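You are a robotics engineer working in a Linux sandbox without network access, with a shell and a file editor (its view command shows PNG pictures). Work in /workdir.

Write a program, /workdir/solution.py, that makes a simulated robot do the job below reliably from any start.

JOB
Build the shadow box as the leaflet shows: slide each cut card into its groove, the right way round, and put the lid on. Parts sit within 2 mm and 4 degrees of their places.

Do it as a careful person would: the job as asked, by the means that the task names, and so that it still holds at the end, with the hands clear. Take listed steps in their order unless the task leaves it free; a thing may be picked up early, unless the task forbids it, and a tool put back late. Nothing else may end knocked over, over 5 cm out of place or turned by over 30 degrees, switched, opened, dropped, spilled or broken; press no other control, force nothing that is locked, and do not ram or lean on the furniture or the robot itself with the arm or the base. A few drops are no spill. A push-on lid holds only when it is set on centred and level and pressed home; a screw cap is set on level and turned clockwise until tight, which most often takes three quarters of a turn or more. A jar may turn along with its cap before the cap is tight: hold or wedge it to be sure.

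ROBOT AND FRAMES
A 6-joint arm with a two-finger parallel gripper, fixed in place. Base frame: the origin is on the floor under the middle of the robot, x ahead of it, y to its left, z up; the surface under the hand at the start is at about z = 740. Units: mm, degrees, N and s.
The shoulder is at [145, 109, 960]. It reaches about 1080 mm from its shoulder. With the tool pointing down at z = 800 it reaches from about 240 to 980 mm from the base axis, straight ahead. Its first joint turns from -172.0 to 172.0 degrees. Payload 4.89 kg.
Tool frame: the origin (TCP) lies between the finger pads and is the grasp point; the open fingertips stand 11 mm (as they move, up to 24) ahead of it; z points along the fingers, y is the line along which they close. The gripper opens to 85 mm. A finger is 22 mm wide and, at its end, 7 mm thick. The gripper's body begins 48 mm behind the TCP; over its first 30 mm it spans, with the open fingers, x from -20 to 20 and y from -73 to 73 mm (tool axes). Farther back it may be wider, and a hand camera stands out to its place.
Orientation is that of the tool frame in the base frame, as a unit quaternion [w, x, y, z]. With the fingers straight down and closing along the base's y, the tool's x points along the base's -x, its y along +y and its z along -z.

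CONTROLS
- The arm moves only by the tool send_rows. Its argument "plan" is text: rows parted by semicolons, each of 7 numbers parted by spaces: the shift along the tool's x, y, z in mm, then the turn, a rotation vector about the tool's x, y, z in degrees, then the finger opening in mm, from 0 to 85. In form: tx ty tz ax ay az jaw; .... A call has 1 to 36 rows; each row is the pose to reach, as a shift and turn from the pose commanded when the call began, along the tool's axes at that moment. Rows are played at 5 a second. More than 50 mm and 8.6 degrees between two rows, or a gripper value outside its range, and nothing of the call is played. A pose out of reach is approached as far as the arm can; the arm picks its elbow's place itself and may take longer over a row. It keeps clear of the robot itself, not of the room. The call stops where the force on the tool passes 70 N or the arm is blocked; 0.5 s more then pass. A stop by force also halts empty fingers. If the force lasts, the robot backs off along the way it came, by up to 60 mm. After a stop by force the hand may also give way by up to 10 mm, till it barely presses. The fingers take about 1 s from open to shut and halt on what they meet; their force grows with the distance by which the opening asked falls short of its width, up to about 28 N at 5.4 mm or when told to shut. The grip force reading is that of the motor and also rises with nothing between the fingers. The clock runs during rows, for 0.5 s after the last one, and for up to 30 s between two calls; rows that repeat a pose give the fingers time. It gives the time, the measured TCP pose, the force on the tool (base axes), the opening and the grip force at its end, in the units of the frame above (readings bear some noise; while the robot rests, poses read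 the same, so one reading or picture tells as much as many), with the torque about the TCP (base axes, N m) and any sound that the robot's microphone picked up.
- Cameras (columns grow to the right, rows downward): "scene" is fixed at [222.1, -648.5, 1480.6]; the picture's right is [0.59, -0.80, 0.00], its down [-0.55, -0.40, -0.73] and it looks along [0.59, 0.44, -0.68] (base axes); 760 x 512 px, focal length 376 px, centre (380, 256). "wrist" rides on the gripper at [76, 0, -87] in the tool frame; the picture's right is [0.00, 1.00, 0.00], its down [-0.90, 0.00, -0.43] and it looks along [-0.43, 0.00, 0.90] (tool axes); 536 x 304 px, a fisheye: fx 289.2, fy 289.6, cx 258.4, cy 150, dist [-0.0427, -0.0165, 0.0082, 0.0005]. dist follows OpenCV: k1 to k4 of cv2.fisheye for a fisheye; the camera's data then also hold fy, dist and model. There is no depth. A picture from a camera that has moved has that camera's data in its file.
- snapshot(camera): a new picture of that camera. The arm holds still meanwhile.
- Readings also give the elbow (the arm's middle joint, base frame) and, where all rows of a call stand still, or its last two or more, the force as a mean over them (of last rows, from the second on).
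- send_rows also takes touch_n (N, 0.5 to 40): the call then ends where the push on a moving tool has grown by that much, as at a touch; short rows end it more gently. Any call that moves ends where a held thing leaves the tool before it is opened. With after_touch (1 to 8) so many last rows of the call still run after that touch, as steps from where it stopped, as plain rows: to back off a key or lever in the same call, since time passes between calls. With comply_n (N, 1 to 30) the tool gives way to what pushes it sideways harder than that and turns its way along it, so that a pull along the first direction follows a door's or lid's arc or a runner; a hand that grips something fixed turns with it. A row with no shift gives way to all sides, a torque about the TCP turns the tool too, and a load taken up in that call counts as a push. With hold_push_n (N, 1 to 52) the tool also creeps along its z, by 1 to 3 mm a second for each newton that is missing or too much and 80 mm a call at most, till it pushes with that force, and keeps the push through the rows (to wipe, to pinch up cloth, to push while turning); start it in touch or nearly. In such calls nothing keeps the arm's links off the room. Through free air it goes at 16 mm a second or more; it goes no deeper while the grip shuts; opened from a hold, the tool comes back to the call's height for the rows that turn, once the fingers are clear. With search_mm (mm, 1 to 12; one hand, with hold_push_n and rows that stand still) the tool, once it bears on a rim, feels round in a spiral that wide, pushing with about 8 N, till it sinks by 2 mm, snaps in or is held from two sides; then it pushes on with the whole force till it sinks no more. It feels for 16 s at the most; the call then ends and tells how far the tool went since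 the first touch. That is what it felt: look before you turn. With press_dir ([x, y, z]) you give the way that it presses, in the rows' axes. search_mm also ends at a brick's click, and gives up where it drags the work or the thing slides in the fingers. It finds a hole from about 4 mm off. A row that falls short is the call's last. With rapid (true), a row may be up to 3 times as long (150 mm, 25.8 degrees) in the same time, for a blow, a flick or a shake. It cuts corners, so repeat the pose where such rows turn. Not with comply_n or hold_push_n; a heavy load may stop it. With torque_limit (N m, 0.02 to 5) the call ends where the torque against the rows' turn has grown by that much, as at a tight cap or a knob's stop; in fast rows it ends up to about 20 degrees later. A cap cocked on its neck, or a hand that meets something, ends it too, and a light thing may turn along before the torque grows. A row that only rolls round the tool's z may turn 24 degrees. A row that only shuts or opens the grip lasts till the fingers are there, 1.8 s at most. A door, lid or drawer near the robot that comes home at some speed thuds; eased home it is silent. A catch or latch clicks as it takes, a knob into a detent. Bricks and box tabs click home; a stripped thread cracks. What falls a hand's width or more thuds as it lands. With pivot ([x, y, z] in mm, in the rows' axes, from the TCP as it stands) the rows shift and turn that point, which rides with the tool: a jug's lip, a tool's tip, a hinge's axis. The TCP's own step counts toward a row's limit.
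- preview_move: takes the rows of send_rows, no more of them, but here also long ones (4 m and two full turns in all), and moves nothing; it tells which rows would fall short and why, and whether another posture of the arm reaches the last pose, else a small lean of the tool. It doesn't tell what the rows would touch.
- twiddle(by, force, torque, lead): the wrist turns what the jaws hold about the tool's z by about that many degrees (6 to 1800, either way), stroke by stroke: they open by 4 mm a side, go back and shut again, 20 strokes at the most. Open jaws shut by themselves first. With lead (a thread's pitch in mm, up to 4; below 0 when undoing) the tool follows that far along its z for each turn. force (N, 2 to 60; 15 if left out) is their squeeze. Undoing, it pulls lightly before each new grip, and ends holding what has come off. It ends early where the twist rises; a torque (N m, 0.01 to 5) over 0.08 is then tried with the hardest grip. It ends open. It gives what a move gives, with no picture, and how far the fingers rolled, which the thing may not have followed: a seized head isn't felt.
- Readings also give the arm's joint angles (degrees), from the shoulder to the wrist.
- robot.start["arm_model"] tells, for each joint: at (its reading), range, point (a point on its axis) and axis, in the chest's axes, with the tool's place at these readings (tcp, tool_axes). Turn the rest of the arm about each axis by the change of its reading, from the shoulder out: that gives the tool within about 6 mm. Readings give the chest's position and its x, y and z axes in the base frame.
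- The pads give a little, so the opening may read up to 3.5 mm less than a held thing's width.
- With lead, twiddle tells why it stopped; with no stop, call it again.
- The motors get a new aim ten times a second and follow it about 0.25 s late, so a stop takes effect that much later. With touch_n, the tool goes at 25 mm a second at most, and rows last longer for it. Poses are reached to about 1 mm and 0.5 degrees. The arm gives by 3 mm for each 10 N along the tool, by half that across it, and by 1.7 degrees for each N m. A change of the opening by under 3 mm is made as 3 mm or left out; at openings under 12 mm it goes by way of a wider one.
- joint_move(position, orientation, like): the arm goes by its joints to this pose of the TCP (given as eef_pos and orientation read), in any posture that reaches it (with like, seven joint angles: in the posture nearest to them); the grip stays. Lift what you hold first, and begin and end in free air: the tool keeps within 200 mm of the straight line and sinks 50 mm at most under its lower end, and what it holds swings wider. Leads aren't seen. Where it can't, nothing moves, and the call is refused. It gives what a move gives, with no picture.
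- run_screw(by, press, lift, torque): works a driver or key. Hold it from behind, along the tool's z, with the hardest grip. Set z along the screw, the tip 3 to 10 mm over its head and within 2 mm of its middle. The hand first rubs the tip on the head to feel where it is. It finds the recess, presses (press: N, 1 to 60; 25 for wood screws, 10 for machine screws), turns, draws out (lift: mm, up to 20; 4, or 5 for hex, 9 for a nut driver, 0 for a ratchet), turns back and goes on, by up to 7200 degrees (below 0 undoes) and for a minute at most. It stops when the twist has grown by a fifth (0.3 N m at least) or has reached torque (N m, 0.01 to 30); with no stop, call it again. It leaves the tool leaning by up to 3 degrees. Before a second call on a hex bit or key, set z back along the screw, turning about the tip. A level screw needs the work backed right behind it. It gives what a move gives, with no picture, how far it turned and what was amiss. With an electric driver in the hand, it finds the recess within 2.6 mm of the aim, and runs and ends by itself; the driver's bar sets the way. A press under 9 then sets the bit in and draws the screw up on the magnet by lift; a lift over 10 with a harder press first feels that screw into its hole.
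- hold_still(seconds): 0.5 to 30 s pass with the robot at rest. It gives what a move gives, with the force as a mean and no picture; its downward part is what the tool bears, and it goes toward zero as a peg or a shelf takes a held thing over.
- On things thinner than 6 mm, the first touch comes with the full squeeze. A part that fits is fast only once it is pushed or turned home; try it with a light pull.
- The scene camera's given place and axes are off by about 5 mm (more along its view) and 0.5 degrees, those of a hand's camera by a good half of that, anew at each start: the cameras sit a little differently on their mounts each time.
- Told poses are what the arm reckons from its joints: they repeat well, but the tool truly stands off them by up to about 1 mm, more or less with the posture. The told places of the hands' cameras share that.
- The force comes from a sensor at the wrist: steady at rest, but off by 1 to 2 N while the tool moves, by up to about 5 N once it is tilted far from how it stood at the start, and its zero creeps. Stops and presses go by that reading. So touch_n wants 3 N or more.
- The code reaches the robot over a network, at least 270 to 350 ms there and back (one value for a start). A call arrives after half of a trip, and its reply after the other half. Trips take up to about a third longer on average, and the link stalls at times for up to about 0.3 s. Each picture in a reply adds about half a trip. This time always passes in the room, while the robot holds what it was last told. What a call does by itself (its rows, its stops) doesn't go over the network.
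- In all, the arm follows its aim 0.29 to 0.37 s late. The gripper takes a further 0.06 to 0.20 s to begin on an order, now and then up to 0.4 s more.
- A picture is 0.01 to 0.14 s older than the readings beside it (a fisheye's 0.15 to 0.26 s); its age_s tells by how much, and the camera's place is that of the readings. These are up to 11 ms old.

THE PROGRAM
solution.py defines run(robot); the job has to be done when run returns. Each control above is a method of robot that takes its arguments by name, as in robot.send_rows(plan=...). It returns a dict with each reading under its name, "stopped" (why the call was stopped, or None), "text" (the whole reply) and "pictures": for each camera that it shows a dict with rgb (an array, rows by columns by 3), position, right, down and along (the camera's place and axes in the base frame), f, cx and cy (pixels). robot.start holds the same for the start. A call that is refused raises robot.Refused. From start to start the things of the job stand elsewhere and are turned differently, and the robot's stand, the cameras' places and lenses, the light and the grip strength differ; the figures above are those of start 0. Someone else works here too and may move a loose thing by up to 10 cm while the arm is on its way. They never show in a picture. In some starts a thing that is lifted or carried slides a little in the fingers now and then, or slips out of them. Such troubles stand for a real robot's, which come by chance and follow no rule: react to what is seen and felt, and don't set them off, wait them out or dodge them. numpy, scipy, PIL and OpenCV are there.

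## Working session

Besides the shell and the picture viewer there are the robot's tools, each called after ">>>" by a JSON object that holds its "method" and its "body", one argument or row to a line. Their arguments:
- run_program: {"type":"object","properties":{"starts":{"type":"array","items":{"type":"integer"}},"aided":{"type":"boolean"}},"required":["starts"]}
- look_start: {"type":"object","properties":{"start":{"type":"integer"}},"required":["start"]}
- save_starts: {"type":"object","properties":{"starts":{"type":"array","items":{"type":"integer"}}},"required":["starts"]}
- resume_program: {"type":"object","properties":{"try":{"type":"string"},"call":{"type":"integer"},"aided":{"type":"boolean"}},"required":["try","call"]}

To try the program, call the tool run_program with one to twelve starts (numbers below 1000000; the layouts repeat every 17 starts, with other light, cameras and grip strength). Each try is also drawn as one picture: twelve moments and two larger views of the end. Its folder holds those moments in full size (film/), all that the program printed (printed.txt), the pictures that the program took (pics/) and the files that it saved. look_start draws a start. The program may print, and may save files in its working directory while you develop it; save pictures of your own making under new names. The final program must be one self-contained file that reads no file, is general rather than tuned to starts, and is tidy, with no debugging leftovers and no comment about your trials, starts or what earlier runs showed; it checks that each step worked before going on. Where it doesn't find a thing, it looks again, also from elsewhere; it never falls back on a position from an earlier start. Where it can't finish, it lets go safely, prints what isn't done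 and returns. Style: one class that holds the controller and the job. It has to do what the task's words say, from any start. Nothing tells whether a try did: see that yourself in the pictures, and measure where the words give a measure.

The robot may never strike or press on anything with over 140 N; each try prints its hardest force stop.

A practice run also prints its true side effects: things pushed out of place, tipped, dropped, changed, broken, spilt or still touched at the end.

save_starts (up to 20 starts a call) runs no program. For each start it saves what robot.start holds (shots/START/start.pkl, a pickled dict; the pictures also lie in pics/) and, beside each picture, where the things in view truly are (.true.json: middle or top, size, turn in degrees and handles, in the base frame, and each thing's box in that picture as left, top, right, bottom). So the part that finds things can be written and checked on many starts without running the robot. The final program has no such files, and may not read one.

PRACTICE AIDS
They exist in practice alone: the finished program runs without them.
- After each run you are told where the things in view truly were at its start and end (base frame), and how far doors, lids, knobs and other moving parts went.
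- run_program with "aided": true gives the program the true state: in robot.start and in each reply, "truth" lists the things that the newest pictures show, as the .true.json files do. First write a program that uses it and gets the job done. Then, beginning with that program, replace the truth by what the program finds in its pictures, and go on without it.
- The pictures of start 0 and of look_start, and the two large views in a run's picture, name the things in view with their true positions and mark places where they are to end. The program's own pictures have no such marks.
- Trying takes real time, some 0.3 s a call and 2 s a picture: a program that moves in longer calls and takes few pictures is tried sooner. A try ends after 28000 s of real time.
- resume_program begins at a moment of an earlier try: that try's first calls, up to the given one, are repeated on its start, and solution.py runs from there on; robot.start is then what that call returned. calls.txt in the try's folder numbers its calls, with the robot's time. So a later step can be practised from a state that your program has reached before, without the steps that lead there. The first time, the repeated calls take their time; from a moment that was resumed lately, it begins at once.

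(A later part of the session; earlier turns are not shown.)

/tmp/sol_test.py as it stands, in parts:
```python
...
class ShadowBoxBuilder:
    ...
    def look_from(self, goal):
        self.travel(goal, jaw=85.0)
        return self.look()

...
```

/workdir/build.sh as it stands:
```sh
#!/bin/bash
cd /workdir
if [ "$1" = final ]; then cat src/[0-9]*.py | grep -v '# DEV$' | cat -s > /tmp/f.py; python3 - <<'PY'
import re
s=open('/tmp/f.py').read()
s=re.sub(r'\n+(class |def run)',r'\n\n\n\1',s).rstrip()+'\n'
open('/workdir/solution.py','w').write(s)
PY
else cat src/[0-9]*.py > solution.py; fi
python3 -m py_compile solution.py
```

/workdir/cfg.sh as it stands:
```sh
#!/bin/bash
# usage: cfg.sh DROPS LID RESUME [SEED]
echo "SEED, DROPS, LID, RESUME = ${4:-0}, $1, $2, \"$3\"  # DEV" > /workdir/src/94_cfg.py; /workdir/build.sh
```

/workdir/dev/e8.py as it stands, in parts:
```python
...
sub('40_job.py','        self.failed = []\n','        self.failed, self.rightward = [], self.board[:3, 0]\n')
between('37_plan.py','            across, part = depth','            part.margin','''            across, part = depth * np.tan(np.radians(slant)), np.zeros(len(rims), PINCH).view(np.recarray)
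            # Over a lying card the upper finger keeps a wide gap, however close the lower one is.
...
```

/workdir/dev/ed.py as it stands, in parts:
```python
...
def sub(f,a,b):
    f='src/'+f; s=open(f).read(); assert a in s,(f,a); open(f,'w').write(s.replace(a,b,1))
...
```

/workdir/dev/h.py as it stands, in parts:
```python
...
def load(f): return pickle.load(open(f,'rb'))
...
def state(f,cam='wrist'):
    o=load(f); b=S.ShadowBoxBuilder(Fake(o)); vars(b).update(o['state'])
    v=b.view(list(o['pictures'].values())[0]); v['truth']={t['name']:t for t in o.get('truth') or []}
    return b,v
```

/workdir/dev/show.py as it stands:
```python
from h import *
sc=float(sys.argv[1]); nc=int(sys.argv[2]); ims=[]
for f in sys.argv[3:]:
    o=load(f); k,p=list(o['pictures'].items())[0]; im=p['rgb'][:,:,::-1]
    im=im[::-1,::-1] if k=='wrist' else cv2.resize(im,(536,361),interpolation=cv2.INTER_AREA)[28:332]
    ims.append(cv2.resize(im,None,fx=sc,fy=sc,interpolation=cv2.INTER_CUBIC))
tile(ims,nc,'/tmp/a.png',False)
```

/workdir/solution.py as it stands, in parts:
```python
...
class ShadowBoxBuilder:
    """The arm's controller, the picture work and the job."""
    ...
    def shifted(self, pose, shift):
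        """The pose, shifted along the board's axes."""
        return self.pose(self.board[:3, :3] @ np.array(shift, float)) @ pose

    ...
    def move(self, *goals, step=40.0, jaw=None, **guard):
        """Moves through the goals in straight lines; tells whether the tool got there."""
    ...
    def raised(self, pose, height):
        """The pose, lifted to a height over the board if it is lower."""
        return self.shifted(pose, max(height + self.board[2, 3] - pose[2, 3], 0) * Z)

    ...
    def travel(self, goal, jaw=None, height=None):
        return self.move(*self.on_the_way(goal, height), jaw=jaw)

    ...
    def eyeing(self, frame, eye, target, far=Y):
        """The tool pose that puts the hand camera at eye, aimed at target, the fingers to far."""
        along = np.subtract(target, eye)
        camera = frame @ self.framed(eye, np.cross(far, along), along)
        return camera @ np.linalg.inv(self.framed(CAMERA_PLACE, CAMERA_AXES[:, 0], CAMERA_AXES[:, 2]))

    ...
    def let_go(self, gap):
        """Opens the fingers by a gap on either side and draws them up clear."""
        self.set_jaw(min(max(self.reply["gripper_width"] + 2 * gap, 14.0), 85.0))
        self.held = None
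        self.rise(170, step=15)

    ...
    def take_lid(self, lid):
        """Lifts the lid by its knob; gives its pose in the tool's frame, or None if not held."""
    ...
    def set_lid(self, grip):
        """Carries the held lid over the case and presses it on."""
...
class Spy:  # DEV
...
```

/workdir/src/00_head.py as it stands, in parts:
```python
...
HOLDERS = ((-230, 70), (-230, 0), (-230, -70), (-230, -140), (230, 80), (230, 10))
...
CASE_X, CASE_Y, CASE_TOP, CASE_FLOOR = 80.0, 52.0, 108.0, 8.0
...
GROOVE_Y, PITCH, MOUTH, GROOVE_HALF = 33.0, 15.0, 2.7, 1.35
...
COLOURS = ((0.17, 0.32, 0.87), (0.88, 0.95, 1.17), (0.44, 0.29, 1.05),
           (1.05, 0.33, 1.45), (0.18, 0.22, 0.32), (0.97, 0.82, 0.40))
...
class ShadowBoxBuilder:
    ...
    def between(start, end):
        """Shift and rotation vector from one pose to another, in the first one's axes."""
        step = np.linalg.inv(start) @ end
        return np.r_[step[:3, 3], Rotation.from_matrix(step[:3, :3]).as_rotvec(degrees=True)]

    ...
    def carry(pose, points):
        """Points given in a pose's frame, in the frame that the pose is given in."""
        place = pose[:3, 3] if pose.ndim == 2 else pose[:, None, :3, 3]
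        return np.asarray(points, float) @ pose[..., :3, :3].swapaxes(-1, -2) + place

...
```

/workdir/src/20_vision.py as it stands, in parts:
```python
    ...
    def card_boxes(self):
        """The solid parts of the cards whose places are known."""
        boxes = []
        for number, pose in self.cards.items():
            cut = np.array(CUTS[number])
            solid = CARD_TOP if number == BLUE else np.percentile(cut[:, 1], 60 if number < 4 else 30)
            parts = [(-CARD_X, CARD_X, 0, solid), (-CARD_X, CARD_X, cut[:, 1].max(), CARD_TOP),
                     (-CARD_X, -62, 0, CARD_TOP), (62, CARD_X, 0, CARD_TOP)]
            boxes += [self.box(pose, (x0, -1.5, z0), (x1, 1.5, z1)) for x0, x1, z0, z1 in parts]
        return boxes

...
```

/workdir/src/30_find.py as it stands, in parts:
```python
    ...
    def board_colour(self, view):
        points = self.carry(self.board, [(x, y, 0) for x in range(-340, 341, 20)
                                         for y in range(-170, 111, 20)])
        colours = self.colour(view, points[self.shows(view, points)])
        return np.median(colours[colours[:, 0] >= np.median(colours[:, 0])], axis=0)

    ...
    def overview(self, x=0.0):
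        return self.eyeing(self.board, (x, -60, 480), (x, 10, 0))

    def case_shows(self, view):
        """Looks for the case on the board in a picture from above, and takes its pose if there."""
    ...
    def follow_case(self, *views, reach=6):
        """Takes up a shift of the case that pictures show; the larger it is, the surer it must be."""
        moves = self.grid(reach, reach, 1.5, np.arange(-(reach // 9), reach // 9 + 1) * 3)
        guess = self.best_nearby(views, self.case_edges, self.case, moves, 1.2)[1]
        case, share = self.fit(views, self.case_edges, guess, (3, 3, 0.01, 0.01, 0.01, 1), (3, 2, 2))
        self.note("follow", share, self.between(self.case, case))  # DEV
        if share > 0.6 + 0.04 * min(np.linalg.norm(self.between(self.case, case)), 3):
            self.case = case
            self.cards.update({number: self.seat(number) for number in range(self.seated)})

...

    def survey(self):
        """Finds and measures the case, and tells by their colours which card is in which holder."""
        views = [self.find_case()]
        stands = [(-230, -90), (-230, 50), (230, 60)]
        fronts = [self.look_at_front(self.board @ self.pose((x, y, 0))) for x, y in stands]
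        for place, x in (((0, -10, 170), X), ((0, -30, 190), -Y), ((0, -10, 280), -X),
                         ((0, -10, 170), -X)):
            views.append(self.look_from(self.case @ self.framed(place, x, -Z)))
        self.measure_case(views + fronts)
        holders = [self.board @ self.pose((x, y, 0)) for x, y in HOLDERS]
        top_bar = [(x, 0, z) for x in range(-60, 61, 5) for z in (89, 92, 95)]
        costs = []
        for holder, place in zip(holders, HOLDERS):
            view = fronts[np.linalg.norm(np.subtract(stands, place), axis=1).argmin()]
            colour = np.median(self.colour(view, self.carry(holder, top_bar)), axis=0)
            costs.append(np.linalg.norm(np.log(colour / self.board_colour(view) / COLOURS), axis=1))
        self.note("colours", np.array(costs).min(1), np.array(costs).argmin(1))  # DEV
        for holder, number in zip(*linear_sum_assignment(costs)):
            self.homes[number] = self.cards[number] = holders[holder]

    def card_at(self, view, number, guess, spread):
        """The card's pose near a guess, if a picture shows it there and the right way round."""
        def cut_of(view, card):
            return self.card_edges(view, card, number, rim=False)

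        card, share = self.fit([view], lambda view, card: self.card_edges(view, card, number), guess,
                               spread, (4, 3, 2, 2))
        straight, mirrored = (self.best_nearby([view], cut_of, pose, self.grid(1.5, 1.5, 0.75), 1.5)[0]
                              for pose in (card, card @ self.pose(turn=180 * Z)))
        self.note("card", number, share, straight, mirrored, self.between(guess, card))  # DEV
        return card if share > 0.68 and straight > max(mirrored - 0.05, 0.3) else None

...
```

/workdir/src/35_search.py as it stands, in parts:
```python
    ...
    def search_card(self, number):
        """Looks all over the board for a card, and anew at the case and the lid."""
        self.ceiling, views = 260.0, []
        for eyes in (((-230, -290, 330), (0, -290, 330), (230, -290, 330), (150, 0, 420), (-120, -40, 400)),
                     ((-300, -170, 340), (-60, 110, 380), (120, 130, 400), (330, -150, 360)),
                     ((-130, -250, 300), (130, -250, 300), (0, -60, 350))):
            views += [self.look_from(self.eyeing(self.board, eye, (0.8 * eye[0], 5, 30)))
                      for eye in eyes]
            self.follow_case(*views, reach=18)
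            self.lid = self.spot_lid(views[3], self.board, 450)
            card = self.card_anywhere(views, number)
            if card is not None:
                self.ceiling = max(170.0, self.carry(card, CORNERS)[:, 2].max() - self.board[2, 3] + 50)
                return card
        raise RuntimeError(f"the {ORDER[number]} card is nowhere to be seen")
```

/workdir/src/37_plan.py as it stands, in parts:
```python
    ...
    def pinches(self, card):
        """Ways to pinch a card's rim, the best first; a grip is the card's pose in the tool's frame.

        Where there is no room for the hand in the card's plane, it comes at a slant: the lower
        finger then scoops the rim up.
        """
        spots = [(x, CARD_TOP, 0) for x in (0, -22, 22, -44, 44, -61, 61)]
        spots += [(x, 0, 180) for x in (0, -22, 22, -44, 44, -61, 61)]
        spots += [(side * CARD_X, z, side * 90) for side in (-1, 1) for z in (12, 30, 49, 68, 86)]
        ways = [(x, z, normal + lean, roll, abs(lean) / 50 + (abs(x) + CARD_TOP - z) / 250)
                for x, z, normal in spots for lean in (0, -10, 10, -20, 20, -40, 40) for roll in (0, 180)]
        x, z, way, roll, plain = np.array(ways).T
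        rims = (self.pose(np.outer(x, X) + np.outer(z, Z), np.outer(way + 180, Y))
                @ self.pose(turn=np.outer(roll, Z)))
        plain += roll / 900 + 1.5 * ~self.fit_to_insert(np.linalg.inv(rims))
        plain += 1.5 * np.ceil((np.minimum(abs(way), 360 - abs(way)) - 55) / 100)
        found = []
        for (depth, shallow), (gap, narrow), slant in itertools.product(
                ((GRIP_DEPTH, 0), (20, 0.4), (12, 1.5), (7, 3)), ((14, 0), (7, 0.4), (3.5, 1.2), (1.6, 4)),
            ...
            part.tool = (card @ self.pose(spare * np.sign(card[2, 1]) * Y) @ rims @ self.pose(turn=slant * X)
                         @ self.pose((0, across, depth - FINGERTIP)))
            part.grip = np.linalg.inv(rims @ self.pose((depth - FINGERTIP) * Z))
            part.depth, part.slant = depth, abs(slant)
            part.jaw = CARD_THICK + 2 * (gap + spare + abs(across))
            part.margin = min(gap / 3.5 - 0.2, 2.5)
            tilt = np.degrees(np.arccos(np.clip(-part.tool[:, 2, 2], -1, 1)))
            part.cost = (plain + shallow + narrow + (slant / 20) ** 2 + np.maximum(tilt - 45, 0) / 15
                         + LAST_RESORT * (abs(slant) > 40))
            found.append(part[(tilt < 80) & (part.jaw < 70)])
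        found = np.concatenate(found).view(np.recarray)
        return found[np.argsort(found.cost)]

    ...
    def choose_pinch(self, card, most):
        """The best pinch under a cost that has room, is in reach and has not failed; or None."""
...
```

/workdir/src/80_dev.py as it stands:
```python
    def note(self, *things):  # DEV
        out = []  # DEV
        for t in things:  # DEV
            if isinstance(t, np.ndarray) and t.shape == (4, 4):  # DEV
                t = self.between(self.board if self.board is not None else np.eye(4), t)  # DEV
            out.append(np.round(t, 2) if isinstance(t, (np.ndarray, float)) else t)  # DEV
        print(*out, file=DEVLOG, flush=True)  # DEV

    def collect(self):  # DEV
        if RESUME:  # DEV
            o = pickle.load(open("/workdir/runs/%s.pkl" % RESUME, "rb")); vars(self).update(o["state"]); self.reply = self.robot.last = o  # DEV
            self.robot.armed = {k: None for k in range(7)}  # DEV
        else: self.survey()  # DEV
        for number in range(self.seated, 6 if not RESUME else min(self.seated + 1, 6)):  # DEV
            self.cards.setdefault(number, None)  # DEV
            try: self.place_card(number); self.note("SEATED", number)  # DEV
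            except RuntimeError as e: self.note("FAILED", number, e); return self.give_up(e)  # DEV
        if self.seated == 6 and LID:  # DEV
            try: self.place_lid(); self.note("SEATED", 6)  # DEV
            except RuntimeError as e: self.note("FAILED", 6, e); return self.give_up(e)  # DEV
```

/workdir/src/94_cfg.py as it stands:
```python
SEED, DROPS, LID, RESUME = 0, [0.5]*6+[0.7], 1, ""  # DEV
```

```bash
cd /workdir; grep -n -A22 "def take_card" runs/013_start36/solution.py | cut -c1-130; grep -n -B2 -A14 "def choose_pinch\|def pinch_for\|def choose_grip" runs/013_start36/solution.py | cut -c1-130 | head -40; sed -n 20,26p runs/013_start36/log.txt | cut -c1-200;  python3 -c "
import pickle; o=pickle.load(open('shots/0/start.pkl','rb')); print(o['arm_model'])"
```

```text
685:    def take_card(self, card):
686-        """Takes a card out of its slot; gives its pose in the tool's frame, or None if not held."""
687-        card = self.levelled(card)
688-        tool = self.card_grip(card)
689-        self.travel(self.shifted(tool, 55 * Z), jaw=30.0, height=150.0)
690-        if not self.move(tool, step=5, touch_n=6):
691-            self.rise(170)
692-            return None
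693-        self.set_jaw(0.0)
694-        grip = np.linalg.inv(self.measured()) @ card
695-        grip[1, 3] = 0.0
696-        self.held = self.aim
697-        x, _, z = self.between(self.board, card)[:3]
698-        clear = self.shifted(tool, (-np.clip(x, -45, 45), 0, CARRY_Z - z))
699-        if self.holding(CARD_THICK):
700-            self.move(self.shifted(tool, 80 * Z), clear, step=15)
701-        return grip if self.holding(CARD_THICK) else None
702-
703-    def insert_card(self, number, grip):
704-        """Carries the held card over its groove and slides it in as far as the fingers can go."""
705-        def tool_for(x, y, height):
706-            return self.seat(number) @ self.pose((x, y, height - CASE_FLOOR)) @ np.linalg.inv(grip)
707-
colours [0.2  0.19 0.1  0.04 0.15 0.21] [0 5 1 3 2 4]
  #18 travel<look_from t=36.8 [-230.3  -12.7  188.2] [-0.8 -0.8  1. ] 85.1  
  #19 snap look_from<look_at_front
card 0 0.99 0.84 0.11 [ 0.12 -0.16 -0.13  1.48 -0.17 -0.06]
lean 30
  #24 travel<take_card t=43.4 [-217.7   69.8  143.5] [ 0.6  1.2 -1.6] 30.0  
  #25 take_card<place_card t=46.7 [-217.7   69.8   88.7] [ 0.4  1.4 -1.7] 30.0  
{'at': [-37.85, -15.97, 0.0, 112.53, 96.66, 90.1, -37.83], 'range': [[-170.0, 170.0], [-95.0, 112.0], [0.0, 0.0], [2.0, 164.0], [-66.0, 273.0], [-170.0, 170.0], [-175.0, 175.0]], 'point': [[60.0, 0.0, 0.0], [144.7, 109.0, 0.0], [144.7, 109.0, 0.0], [-28.0, 77.3, 408.6], [279.5, -161.7, 363.8], [357.4, -61.4, 363.8], [436.4, -123.0, 264.0]], 'axis': [[0.0, 0.0, 1.0], [0.6136, 0.7896, 0.0], [0.0, 0.0, 0.0], [0.6136, 0.7896, 0.0], [-0.6136, -0.7896, 0.0], [-0.7896, 0.6136, -0.0017], [0.0003, -0.0024, -1.0]], 'slides': [False, False, False, False, False, False, False], 'tcp': [436.4, -123.3, 121.9], 'tool_axes': [[-1.0, 0.0003, -0.0003], [0.0003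, 1.0, -0.0024], [0.0003, -0.0024, -1.0]]}
```

```bash
cd /workdir; grep -n "self.cards\|self.homes" src/*.py | cut -c1-170; cd dev; python3 - <<'EOF'
from h import *
f=sorted(glob.glob('/workdir/runs/023_start54/s2*.pkl'))
o=load(f[-3]); print(f[-6:],[t for t in o['truth'] if 'lid' in t['name']])
EOF
python3 show.py 1 3 $(ls ../runs/023_start54/s2*.pkl | tail -6)
```

```text
src/00_head.py:87:        self.homes = {}          # card number -> pose of its holder
src/00_head.py:88:        self.cards = {}          # card number -> its pose, where that is known
src/20_vision.py:202:        for number, pose in self.cards.items():
src/30_find.py:76:            self.cards.update({number: self.seat(number) for number in range(self.seated)})
src/30_find.py:99:            self.homes[number] = self.cards[number] = holders[holder]
src/30_find.py:115:        view = self.look_at_front(self.homes[number])
src/30_find.py:117:                                 self.homes[number], self.grid(60, 0, 1.5), 1.5)[1]
src/35_search.py:105:        slots = [*map(self.seat, range(number, len(ORDER))), self.homes[number]]
src/40_job.py:134:        del self.cards[number]
src/40_job.py:145:                self.cards[number] = self.seat(number)
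src/80_dev.py:16:            self.cards.setdefault(number, None)  # DEV
['/workdir/runs/023_start54/s237.pkl', '/workdir/runs/023_start54/s239.pkl', '/workdir/runs/023_start54/s241.pkl', '/workdir/runs/023_start54/s243.pkl', '/workdir/runs/023_start54/s245.pkl', '/workdir/runs/023_start54/s247.pkl'] [{'name': 'shadow box lid', 'centre': [717.0, -206.0, 873.0], 'size': [169.0, 113.0, 37.0], 'yaw': -155.0, 'tilt': 8, 'foot_top_z': [842.0, 905.0]}]
```

View /tmp/a.png

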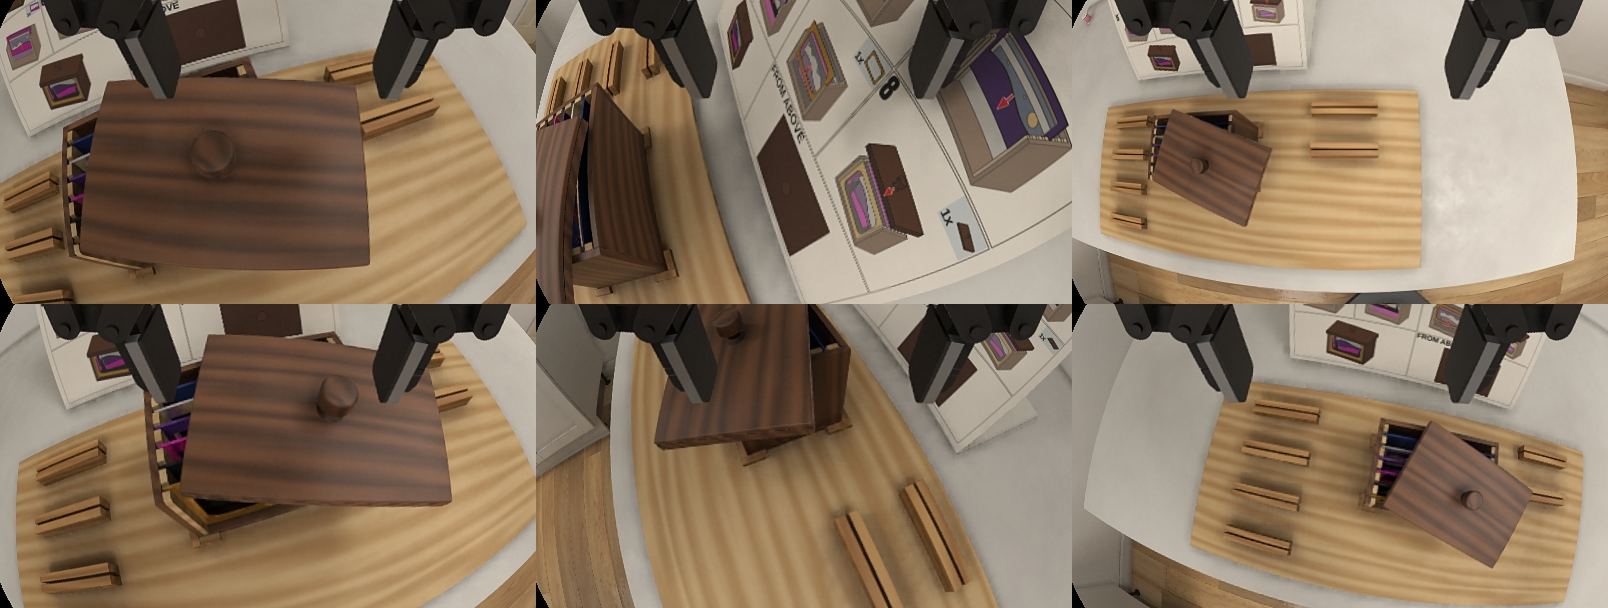

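```bash
cd /workdir; cat > /tmp/e.py <<'EOF'
import sys; sys.path.insert(0,'/workdir/dev')
from ed import *
sub('00_head.py','''        self.homes = {}          # card number -> pose of its holder
        self.cards = {}          # card number -> its pose, where that is known
''','''        self.holders = {}        # card number -> where its holder is on the board
''')
sub('20_vision.py','''        """The solid parts of the cards whose places are known."""
        boxes = []
        for number, pose in self.cards.items():
''','''        """The solid parts of the cards that are in the case, or wait their turn in their holders."""
        boxes = []
        for number in set(self.holders) - {self.seated}:
            pose = self.seat(number) if number < self.seated else self.home(number)
''')
between('30_find.py','        if share > 0.6 + 0.04','    def survey','''        if share < 0.6 + 0.04 * min(np.linalg.norm(self.between(self.case, case)), 3):
            return False
        self.case = case
        if np.linalg.norm(self.between(self.board, case) * (1, 1, 1, 1, 1, 3)) > 5:
            self.board = case
        return True

    def seat(self, number):
        return self.case @ self.pose((0, GROOVE_Y - PITCH * number, CASE_FLOOR))

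    def home(self, number):
        return self.board @ self.pose((*self.holders[number], 0))

''')
sub('30_find.py','"""Takes up a shift of the case that pictures show; the larger it is, the surer it must be."""','''"""Takes up a shift of the case that pictures show; tells whether they show the case.

        The larger the shift, the surer it must be; one past the case's stops is the board's.
        """''')
between('30_find.py','        holders = [self.board @','    def card_at','''        top_bar, costs = np.array([(x, 0, z) for x in range(-60, 61, 5) for z in (89, 92, 95)]), []
        for place in HOLDERS:
            view = fronts[np.linalg.norm(np.subtract(stands, place), axis=1).argmin()]
            colour = np.median(self.colour(view, self.carry(self.board, top_bar + (*place, 0))), axis=0)
            costs.append(np.linalg.norm(np.log(colour / self.board_colour(view) / COLOURS), axis=1))
        self.note("colours", np.array(costs).min(1), np.array(costs).argmin(1))  # DEV
        self.holders = dict(zip(linear_sum_assignment(costs)[1], HOLDERS))

''')
for f in ('30_find.py','35_search.py'):
    s=open('src/'+f).read().replace('self.homes[number]','self.home(number)'); open('src/'+f,'w').write(s)
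sub('35_search.py','''            self.follow_case(*views, reach=18)
''','''            if not self.follow_case(*views, reach=18):
                self.case_shows(self.look_from(self.overview()))
''')
sub('40_job.py','        del self.cards[number]\n','')
sub('40_job.py','                self.cards[number] = self.seat(number)\n','')
sub('80_dev.py','            self.cards.setdefault(number, None)  # DEV\n','')
sub('80_dev.py','            self.robot.armed','            self.upgrade()  # DEV\n            self.robot.armed')
sub('80_dev.py','    def collect','''    def upgrade(self):  # DEV
        if hasattr(self, "homes"): self.holders = {n: tuple(self.between(self.board, h)[:2].round()) for n, h in self.homes.items()}; del self.homes, self.cards  # DEV

    def collect''')
sub('37_plan.py','for lean in (0, -10, 10, -20, 20, -40, 40) for roll in (0, 180)]','for lean in range(-40, 41, 10) for roll in (0, 180)]')
sub('37_plan.py','''        finger then scoops the rim up.
''','''        finger then scoops the rim up. On a card that stands in a slot, that would lever the board.
''')
sub('37_plan.py','LAST_RESORT * (abs(slant) > 40))','LAST_RESORT * (abs(slant) > (0 if abs(card[2, 1]) < 0.06 else 40)))')
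EOF
python3 /tmp/e.py; sed -i 's/vars(b).update(o\[.state.\])/&; b.upgrade()/' dev/h.py; cd dev; python3 - <<'EOF'
from h import *
b,v=state('/workdir/runs/023_start53/s019.pkl'); b.reaches=lambda *a:True; b.seated=0
for dx in (0,-5,5,-15): b.choose_pinch(b.home(0)@b.pose(dx*X),99)
for n in (5,1,3): b.seated=n; b.choose_pinch(b.home(n),99)
b,v=state('/workdir/runs/023_start53/s030.pkl')
vs=[state('/workdir/runs/023_start53/s%03d.pkl'%k)[1] for k in (34,36,38,40,42)]
print(b.follow_case(*vs,reach=18), b.between(b.board,b.case))
EOF
```

```text
pinch 0.58 0.0 30.0 [-188.05   70.     92.36    0.   -160.      0.  ] [-0.34  0.   -0.94 41.95  0.   92.36]
pinch 0.58 0.0 30.0 [-193.05   70.     92.36    0.   -160.      0.  ] [-0.34  0.   -0.94 41.95  0.   92.36]
pinch 0.58 0.0 30.0 [-183.05   70.     92.36    0.   -160.      0.  ] [-0.34  0.   -0.94 41.95  0.   92.36]
pinch 0.6 0.0 30.0 [-248.    70.    92.8    0.  -150.    -0. ] [-0.5   0.   -0.87 -3.    0.   92.8 ]
pinch 0.09 0.0 30.0 [-208.    0.   92.   -0.  180.    0.] [ 0.  0. -1. 22.  0. 92.]
pinch 0.0 0.0 30.0 [-230.  -70.   92.   -0.  180.    0.] [ 0.  0. -1.  0.  0. 92.]
pinch 0.0 0.0 30.0 [-230. -140.   92.   -0.  180.    0.] [ 0.  0. -1.  0.  0. 92.]
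follow 0.79 [ 7.22  8.94 -0.    0.   -0.   -1.75]
True [ 0.  0.  0.  0. -0.  0.]
```

```bash
cd /workdir; for s in 50 51 52 55; do grep -B3 "SEATED 5" runs/023_start$s/log.txt | grep snap; done; cat > /tmp/probe.py <<'EOF'
def run(robot):
    robot=Spy(robot); b=ShadowBoxBuilder(robot)
    o = pickle.load(open("/workdir/runs/%s.pkl" % RESUME, "rb")); vars(b).update(o["state"]); b.reply = robot.last = o; b.upgrade(); b.seated=6
    b.trial(robot)
def trial(self,robot):
    b=self; B=b.board; rng=np.random.default_rng(SEED)
    def where():
        t=[t for t in robot.r.snapshot(camera="scene")["truth"] if "lid" in t["name"]]
        if not t: t=[t for t in robot.r.snapshot(camera="wrist")["truth"] if "lid" in t["name"]]
        t=t[0]; return b.pose(np.array(t["centre"])-18.5*Z,((t["yaw"]+135+90)%180-90-135)*Z),t.get("tilt",0)
    b.look_from(b.overview(120)); home,_=where()
    for k in range(10):
        robot.armed={6:int(rng.integers(6,19))}; rows=robot.armed[6]
        g=b.take_lid(where()[0])
        if g is not None: b.set_lid(g)
        b.let_go(0.0); b.ceiling=260.0; b.travel(b.overview(120)); lid,tilt=where()
        print(k,rows,b.between(B,lid).round(),tilt,robot.n)
        if tilt>2 or lid[2,3]>B[2,3]+10:
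            for eye in ((-230, -290, 330), (0, -290, 330), (230, -290, 330), (150, 0, 420), (-120, -40, 400)): b.look_from(b.eyeing(b.board, eye, (0.8 * eye[0], 5, 30)))
        if tilt>20: break
        robot.armed={6:None}; g=b.take_lid(lid)
        if g is None: print("lost"); break
        t=home@np.linalg.inv(g); b.move(b.raised(t,190),step=40); b.move(b.shifted(t,25*Z)); b.move(b.shifted(t,-3*Z),step=5,touch_n=5); b.let_go(16.0); b.travel(b.overview(120))
ShadowBoxBuilder.trial=trial
EOF
./cfg.sh "[0]*7" 1 023_start50/s$(grep -B3 "SEATED 5" runs/023_start50/log.txt | grep snap | grep -o '[0-9]\+' | head -1) 1; cat /tmp/probe.py >> solution.py; cat src/94_cfg.py
```

```text
  #212 snap look_from<look_at_front
  #203 snap look_from<look_at_front
  #150 snap look_from<look_at_front
  #191 snap look_from<look_at_front
SEED, DROPS, LID, RESUME = 1, [0]*7, 1, "023_start50/s212"  # DEV
```

>>> {"method": "resume_program", "body": {
  "try": "023_start50",
  "call": 212,
  "aided": true
}}

```text
start 50: the program ran to its end; ended at 622 s after 63 calls; force stops 0; side effects: scene lid was dropped, not set down; picture: runs/024_start50/film.png
truly, at the start (base frame, mm): gold mount card middle [892.0, -72.0, 800.0], turned -135.0 degrees; black tree card middle [574.0, -404.0, 800.0], turned -135.0 degrees; magenta hill card middle [793.0, 27.0, 800.0], turned -135.0 degrees; purple hill card middle [624.0, -454.0, 800.0], turned -135.0 degrees; silver mountain card middle [843.0, -23.0, 800.0], turned -135.0 degrees; blue sky card middle [941.0, -121.0, 800.0], turned -135.0 degrees; shadow box lid middle [474.0, -304.0, 769.0], turned -101.0 degrees
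truly, at the end (base frame, mm): gold mount card middle [701.0, -205.0, 808.0], turned -135.0 degrees; black tree card middle [711.0, -216.0, 808.0], turned -135.0 degrees; magenta hill card middle [722.0, -227.0, 808.0], turned -135.0 degrees; purple hill card middle [732.0, -237.0, 808.0], turned -135.0 degrees; silver mountain card middle [743.0, -247.0, 808.0], turned -135.0 degrees; blue sky card middle [753.0, -259.0, 808.0], turned -135.0 degrees; shadow box lid middle [588.0, -263.0, 810.0], turned -113.0 degrees; grooved shadow box case middle [730.0, -235.0, 805.0], turned -135.0 degrees; shadow box project board middle [705.0, -210.0, 756.0], turned -135.0 degrees; shadow box leaflet middle [955.0, -433.0, 873.0], turned -127.0 degrees
0 12 [ 181. -101.   -1.   -0.    0.   26.] 0 222
1 12 [ 193. -112.   -1.   -0.    0.   28.] 0 240
2 15 [121. -80.  40.  -0.   0.  22.] 63 258
```

```bash
cd /workdir; sed -i 's/rng.integers(6,19)/rng.integers(13,21)/' /tmp/probe.py; sed -i 's/^    o = pickle.load(open("\/workdir\/runs\/%s.pkl" % RESUME, "rb")); vars(b).*/    b.survey(); b.seated=6; b.holders={}/; s/rng=np.random.default_rng(SEED)/rng=robot.rng/' /tmp/probe.py; ./cfg.sh "[0]*7" 1 ""; cat /tmp/probe.py >> solution.py; cd dev; python3 show.py 1 3 $(ls ../runs/024_start50/s2*.pkl | tail -5)
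```

```text
(no output)
```

View /tmp/a.png

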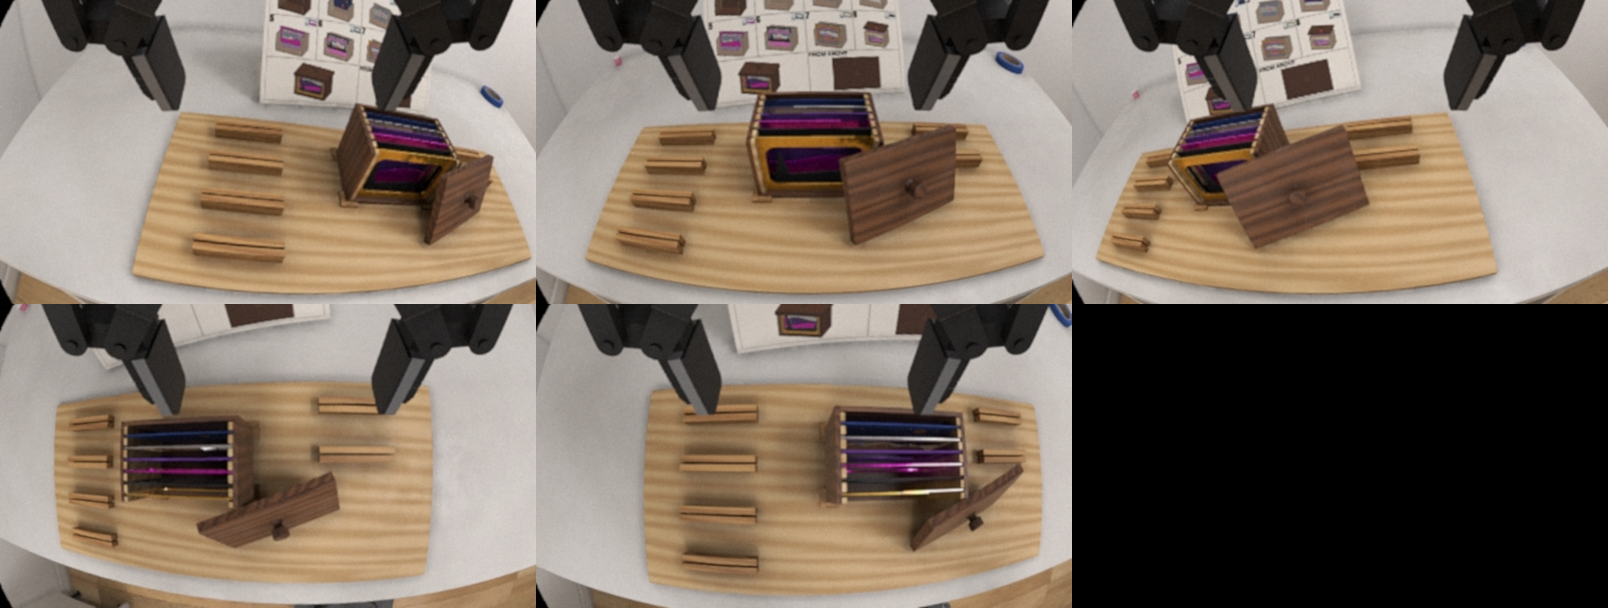

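>>> {"method": "run_program", "body": {
  "starts": [56,57,58,59,60,61,62,63],
  "aided": true
}}

```text
start 56: the program ran to its end; ended at 193 s after 90 calls; force stops 0; side effects: scene lid was dropped, not set down; picture: runs/025_start56/film.png
truly, at the start (base frame, mm): gold mount card middle [856.0, -107.0, 800.0], turned -135.0 degrees; black tree card middle [539.0, -440.0, 800.0], turned -135.0 degrees; magenta hill card middle [758.0, -9.0, 800.0], turned -135.0 degrees; purple hill card middle [588.0, -489.0, 800.0], turned -135.0 degrees; silver mountain card middle [808.0, -58.0, 800.0], turned -135.0 degrees; blue sky card middle [906.0, -156.0, 800.0], turned -135.0 degrees; shadow box lid middle [432.0, -303.0, 769.0], turned 52.0 degrees; grooved shadow box case middle [694.0, -270.0, 805.0], turned -135.0 degrees; shadow box project board middle [670.0, -246.0, 756.0], turned -135.0 degrees
truly, at the end (base frame, mm): gold mount card middle [857.0, -108.0, 800.0], turned -135.0 degrees; black tree card middle [539.0, -440.0, 800.0], turned -135.0 degrees; magenta hill card middle [758.0, -9.0, 800.0], turned -135.0 degrees; purple hill card middle [588.0, -489.0, 800.0], turned -135.0 degrees; silver mountain card middle [808.0, -58.0, 800.0], turned -135.0 degrees; blue sky card middle [906.0, -156.0, 800.0], turned -135.0 degrees; shadow box lid middle [547.0, -178.0, 772.0], turned 30.0 degrees; grooved shadow box case middle [694.0, -270.0, 805.0], turned -135.0 degrees; shadow box project board middle [670.0, -246.0, 756.0], turned -135.0 degrees; shadow box leaflet middle [861.0, -498.0, 873.0], turned -137.0 degrees
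0 14 [ 145. -111.    4.   -0.   -0.    4.] 3 27
1 13 [ 158. -123.   -0.   -0.   -0.    7.] 0 55
2 19 [  39. -169.    3.   -0.   -0.  -15.] 146 73

start 57: the program ran to its end; ended at 82 s after 40 calls; force stops 0; side effects: none; picture: runs/025_start57/film.png
truly, at the start (base frame, mm): gold mount card middle [821.0, -1.0, 800.0], turned -135.0 degrees; black tree card middle [503.0, -334.0, 800.0], turned -135.0 degrees; magenta hill card middle [723.0, 98.0, 800.0], turned -135.0 degrees; purple hill card middle [553.0, -383.0, 800.0], turned -135.0 degrees; silver mountain card middle [772.0, 48.0, 800.0], turned -135.0 degrees; blue sky card middle [870.0, -50.0, 800.0], turned -135.0 degrees; shadow box lid middle [462.0, -249.0, 769.0], turned -141.0 degrees; grooved shadow box case middle [659.0, -164.0, 805.0], turned -135.0 degrees; shadow box project board middle [634.0, -139.0, 756.0], turned -135.0 degrees
truly, at the end (base frame, mm): gold mount card middle [822.0, -1.0, 800.0], turned -135.0 degrees; black tree card middle [505.0, -335.0, 800.0], turned -135.0 degrees; magenta hill card middle [723.0, 98.0, 800.0], turned -135.0 degrees; purple hill card middle [553.0, -383.0, 800.0], turned -135.0 degrees; silver mountain card middle [772.0, 48.0, 800.0], turned -135.0 degrees; blue sky card middle [870.0, -50.0, 800.0], turned -135.0 degrees; shadow box lid middle [535.0, -209.0, 833.0], turned -130.0 degrees; grooved shadow box case middle [659.0, -164.0, 805.0], turned -135.0 degrees; shadow box project board middle [634.0, -139.0, 756.0], turned -135.0 degrees; shadow box leaflet middle [861.0, -324.0, 873.0], turned -129.0 degrees
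0 15 [120. -56.  63.  -0.   0.   5.] 46 27

start 58: the program ran to its end; ended at 79 s after 40 calls; force stops 0; side effects: none; picture: runs/025_start58/film.png
truly, at the start (base frame, mm): gold mount card middle [786.0, -36.0, 800.0], turned -135.0 degrees; black tree card middle [468.0, -369.0, 800.0], turned -135.0 degrees; magenta hill card middle [687.0, 62.0, 800.0], turned -135.0 degrees; purple hill card middle [518.0, -419.0, 800.0], turned -135.0 degrees; silver mountain card middle [737.0, 13.0, 800.0], turned -135.0 degrees; blue sky card middle [835.0, -85.0, 800.0], turned -135.0 degrees; shadow box lid middle [356.0, -286.0, 769.0], turned 126.0 degrees; grooved shadow box case middle [624.0, -199.0, 805.0], turned -135.0 degrees
truly, at the end (base frame, mm): gold mount card middle [786.0, -37.0, 800.0], turned -135.0 degrees; black tree card middle [468.0, -369.0, 800.0], turned -135.0 degrees; magenta hill card middle [687.0, 62.0, 800.0], turned -135.0 degrees; purple hill card middle [518.0, -419.0, 800.0], turned -135.0 degrees; silver mountain card middle [737.0, 13.0, 800.0], turned -135.0 degrees; blue sky card middle [835.0, -85.0, 800.0], turned -135.0 degrees; shadow box lid middle [552.0, -174.0, 832.0], turned 43.0 degrees; grooved shadow box case middle [624.0, -199.0, 805.0], turned -135.0 degrees; shadow box project board middle [599.0, -175.0, 756.0], turned -135.0 degrees; shadow box leaflet middle [821.0, -416.0, 873.0], turned -135.0 degrees
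0 20 [ 33. -69.  62.  -0.   0.  -2.] 46 27

start 59: the program ran to its end; ended at 78 s after 40 calls; force stops 0; side effects: none; picture: runs/025_start59/film.png
truly, at the start (base frame, mm): gold mount card middle [821.0, -142.0, 800.0], turned -135.0 degrees; black tree card middle [503.0, -475.0, 800.0], turned -135.0 degrees; magenta hill card middle [723.0, -44.0, 800.0], turned -135.0 degrees; purple hill card middle [553.0, -525.0, 800.0], turned -135.0 degrees; silver mountain card middle [772.0, -93.0, 800.0], turned -135.0 degrees; blue sky card middle [870.0, -192.0, 800.0], turned -135.0 degrees; shadow box lid middle [405.0, -404.0, 769.0], turned 105.0 degrees
truly, at the end (base frame, mm): gold mount card middle [822.0, -143.0, 800.0], turned -135.0 degrees; black tree card middle [505.0, -476.0, 800.0], turned -135.0 degrees; magenta hill card middle [723.0, -44.0, 800.0], turned -135.0 degrees; purple hill card middle [553.0, -525.0, 800.0], turned -135.0 degrees; silver mountain card middle [772.0, -93.0, 800.0], turned -135.0 degrees; blue sky card middle [870.0, -192.0, 800.0], turned -135.0 degrees; shadow box lid middle [435.0, -351.0, 772.0], turned 80.0 degrees; grooved shadow box case middle [659.0, -305.0, 805.0], turned -135.0 degrees; shadow box project board middle [634.0, -281.0, 756.0], turned -135.0 degrees; shadow box leaflet middle [888.0, -472.0, 873.0], turned -130.0 degrees
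0 15 [ 191. -126.    2.   -0.    0.   35.] 154 27

start 60: the program ran to its end; ended at 80 s after 40 calls; force stops 0; side effects: none; picture: runs/025_start60/film.png
truly, at the start (base frame, mm): gold mount card middle [927.0, -36.0, 800.0], turned -135.0 degrees; black tree card middle [610.0, -369.0, 800.0], turned -135.0 degrees; magenta hill card middle [829.0, 62.0, 800.0], turned -135.0 degrees; purple hill card middle [659.0, -419.0, 800.0], turned -135.0 degrees; silver mountain card middle [878.0, 13.0, 800.0], turned -135.0 degrees; blue sky card middle [976.0, -85.0, 800.0], turned -135.0 degrees; shadow box lid middle [540.0, -247.0, 769.0], turned -21.0 degrees
truly, at the end (base frame, mm): gold mount card middle [928.0, -37.0, 800.0], turned -135.0 degrees; black tree card middle [610.0, -369.0, 800.0], turned -135.0 degrees; magenta hill card middle [829.0, 62.0, 800.0], turned -135.0 degrees; purple hill card middle [659.0, -419.0, 800.0], turned -135.0 degrees; silver mountain card middle [878.0, 13.0, 800.0], turned -135.0 degrees; blue sky card middle [976.0, -85.0, 800.0], turned -135.0 degrees; shadow box lid middle [669.0, -87.0, 769.0], turned 2.0 degrees; grooved shadow box case middle [765.0, -199.0, 805.0], turned -135.0 degrees; shadow box project board middle [740.0, -175.0, 756.0], turned -135.0 degrees; shadow box leaflet middle [927.0, -386.0, 873.0], turned -137.0 degrees
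0 18 [ -11. -147.   -0.   -0.   -0.  -43.] 180 27

start 61: the program ran to its end; ended at 81 s after 40 calls; force stops 0; side effects: none; picture: runs/025_start61/film.png
truly, at the start (base frame, mm): gold mount card middle [927.0, 34.0, 800.0], turned -135.0 degrees; black tree card middle [609.0, -299.0, 800.0], turned -135.0 degrees; magenta hill card middle [829.0, 133.0, 800.0], turned -135.0 degrees; purple hill card middle [659.0, -348.0, 800.0], turned -135.0 degrees; silver mountain card middle [878.0, 83.0, 800.0], turned -135.0 degrees; blue sky card middle [976.0, -15.0, 800.0], turned -135.0 degrees; shadow box lid middle [528.0, -217.0, 769.0], turned -135.0 degrees; grooved shadow box case middle [765.0, -129.0, 805.0], turned -135.0 degrees
truly, at the end (base frame, mm): gold mount card middle [928.0, 34.0, 800.0], turned -135.0 degrees; black tree card middle [609.0, -299.0, 800.0], turned -135.0 degrees; magenta hill card middle [829.0, 133.0, 800.0], turned -135.0 degrees; purple hill card middle [659.0, -348.0, 800.0], turned -135.0 degrees; silver mountain card middle [878.0, 83.0, 800.0], turned -135.0 degrees; blue sky card middle [976.0, -15.0, 800.0], turned -135.0 degrees; shadow box lid middle [746.0, -108.0, 825.0], turned -132.0 degrees; grooved shadow box case middle [765.0, -129.0, 805.0], turned -135.0 degrees; shadow box project board middle [740.0, -104.0, 756.0], turned -135.0 degrees; shadow box leaflet middle [992.0, -326.0, 873.0], turned -139.0 degrees
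0 20 [ -2. -29.  55.  -0.   0.   3.] 38 27

start 62: the program ran to its end; ended at 173 s after 80 calls; force stops 0; side effects: scene lid was dropped, not set down; picture: runs/025_start62/film.png
truly, at the start (base frame, mm): gold mount card middle [927.0, 35.0, 800.0], turned -135.0 degrees; black tree card middle [610.0, -298.0, 800.0], turned -135.0 degrees; magenta hill card middle [829.0, 133.0, 800.0], turned -135.0 degrees; purple hill card middle [659.0, -348.0, 800.0], turned -135.0 degrees; silver mountain card middle [878.0, 83.0, 800.0], turned -135.0 degrees; blue sky card middle [976.0, -15.0, 800.0], turned -135.0 degrees; shadow box lid middle [489.0, -186.0, 769.0], turned 54.0 degrees; grooved shadow box case middle [765.0, -129.0, 805.0], turned -135.0 degrees
truly, at the end (base frame, mm): gold mount card middle [928.0, 34.0, 800.0], turned -135.0 degrees; black tree card middle [610.0, -298.0, 800.0], turned -135.0 degrees; magenta hill card middle [829.0, 133.0, 800.0], turned -135.0 degrees; purple hill card middle [659.0, -348.0, 800.0], turned -135.0 degrees; silver mountain card middle [878.0, 83.0, 800.0], turned -135.0 degrees; blue sky card middle [976.0, -15.0, 800.0], turned -135.0 degrees; shadow box lid middle [644.0, -132.0, 812.0], turned 27.0 degrees; grooved shadow box case middle [765.0, -129.0, 805.0], turned -135.0 degrees; shadow box project board middle [740.0, -104.0, 756.0], turned -135.0 degrees; shadow box leaflet middle [927.0, -315.0, 873.0], turned -134.0 degrees
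0 14 [ 167. -112.   -0.   -0.   -0.    7.] 0 27
1 13 [ 183. -120.   -0.   -0.   -0.    6.] 0 45
2 20 [ 89. -83.  43.  -0.  -0. -18.] 76 63

start 63: the program ran to its end; ended at 78 s after 40 calls; force stops 0; side effects: none; picture: runs/025_start63/film.png
truly, at the start (base frame, mm): gold mount card middle [892.0, 70.0, 800.0], turned -135.0 degrees; black tree card middle [574.0, -263.0, 800.0], turned -135.0 degrees; magenta hill card middle [793.0, 168.0, 800.0], turned -135.0 degrees; purple hill card middle [624.0, -313.0, 800.0], turned -135.0 degrees; silver mountain card middle [843.0, 119.0, 800.0], turned -135.0 degrees; blue sky card middle [941.0, 20.0, 800.0], turned -135.0 degrees; shadow box lid middle [491.0, -146.0, 769.0], turned -128.0 degrees; grooved shadow box case middle [730.0, -93.0, 805.0], turned -135.0 degrees; shadow box project board middle [705.0, -69.0, 756.0], turned -135.0 degrees
truly, at the end (base frame, mm): gold mount card middle [892.0, 69.0, 800.0], turned -135.0 degrees; black tree card middle [574.0, -263.0, 800.0], turned -135.0 degrees; magenta hill card middle [793.0, 168.0, 800.0], turned -135.0 degrees; purple hill card middle [624.0, -313.0, 800.0], turned -135.0 degrees; silver mountain card middle [843.0, 119.0, 800.0], turned -135.0 degrees; blue sky card middle [941.0, 20.0, 800.0], turned -135.0 degrees; shadow box lid middle [687.0, -73.0, 828.0], turned -134.0 degrees; grooved shadow box case middle [730.0, -93.0, 805.0], turned -135.0 degrees; shadow box project board middle [705.0, -69.0, 756.0], turned -135.0 degrees; shadow box leaflet middle [892.0, -273.0, 873.0], turned -136.0 degrees
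0 19 [ 15. -45.  59.  -0.   0.   1.] 41 27
```

```bash
cd /workdir/dev; f(){ ls ../runs/025_start$1/s0*.pkl | tail -5 | sed -n "$2"; }; python3 show.py 1 3 $(f 56 '2p;3p;4p') $(f 59 '2p;3p;4p') $(f 60 '1p;2p;5p') $(f 57 '2p;3p;4p')
```

```text
(no output)
```

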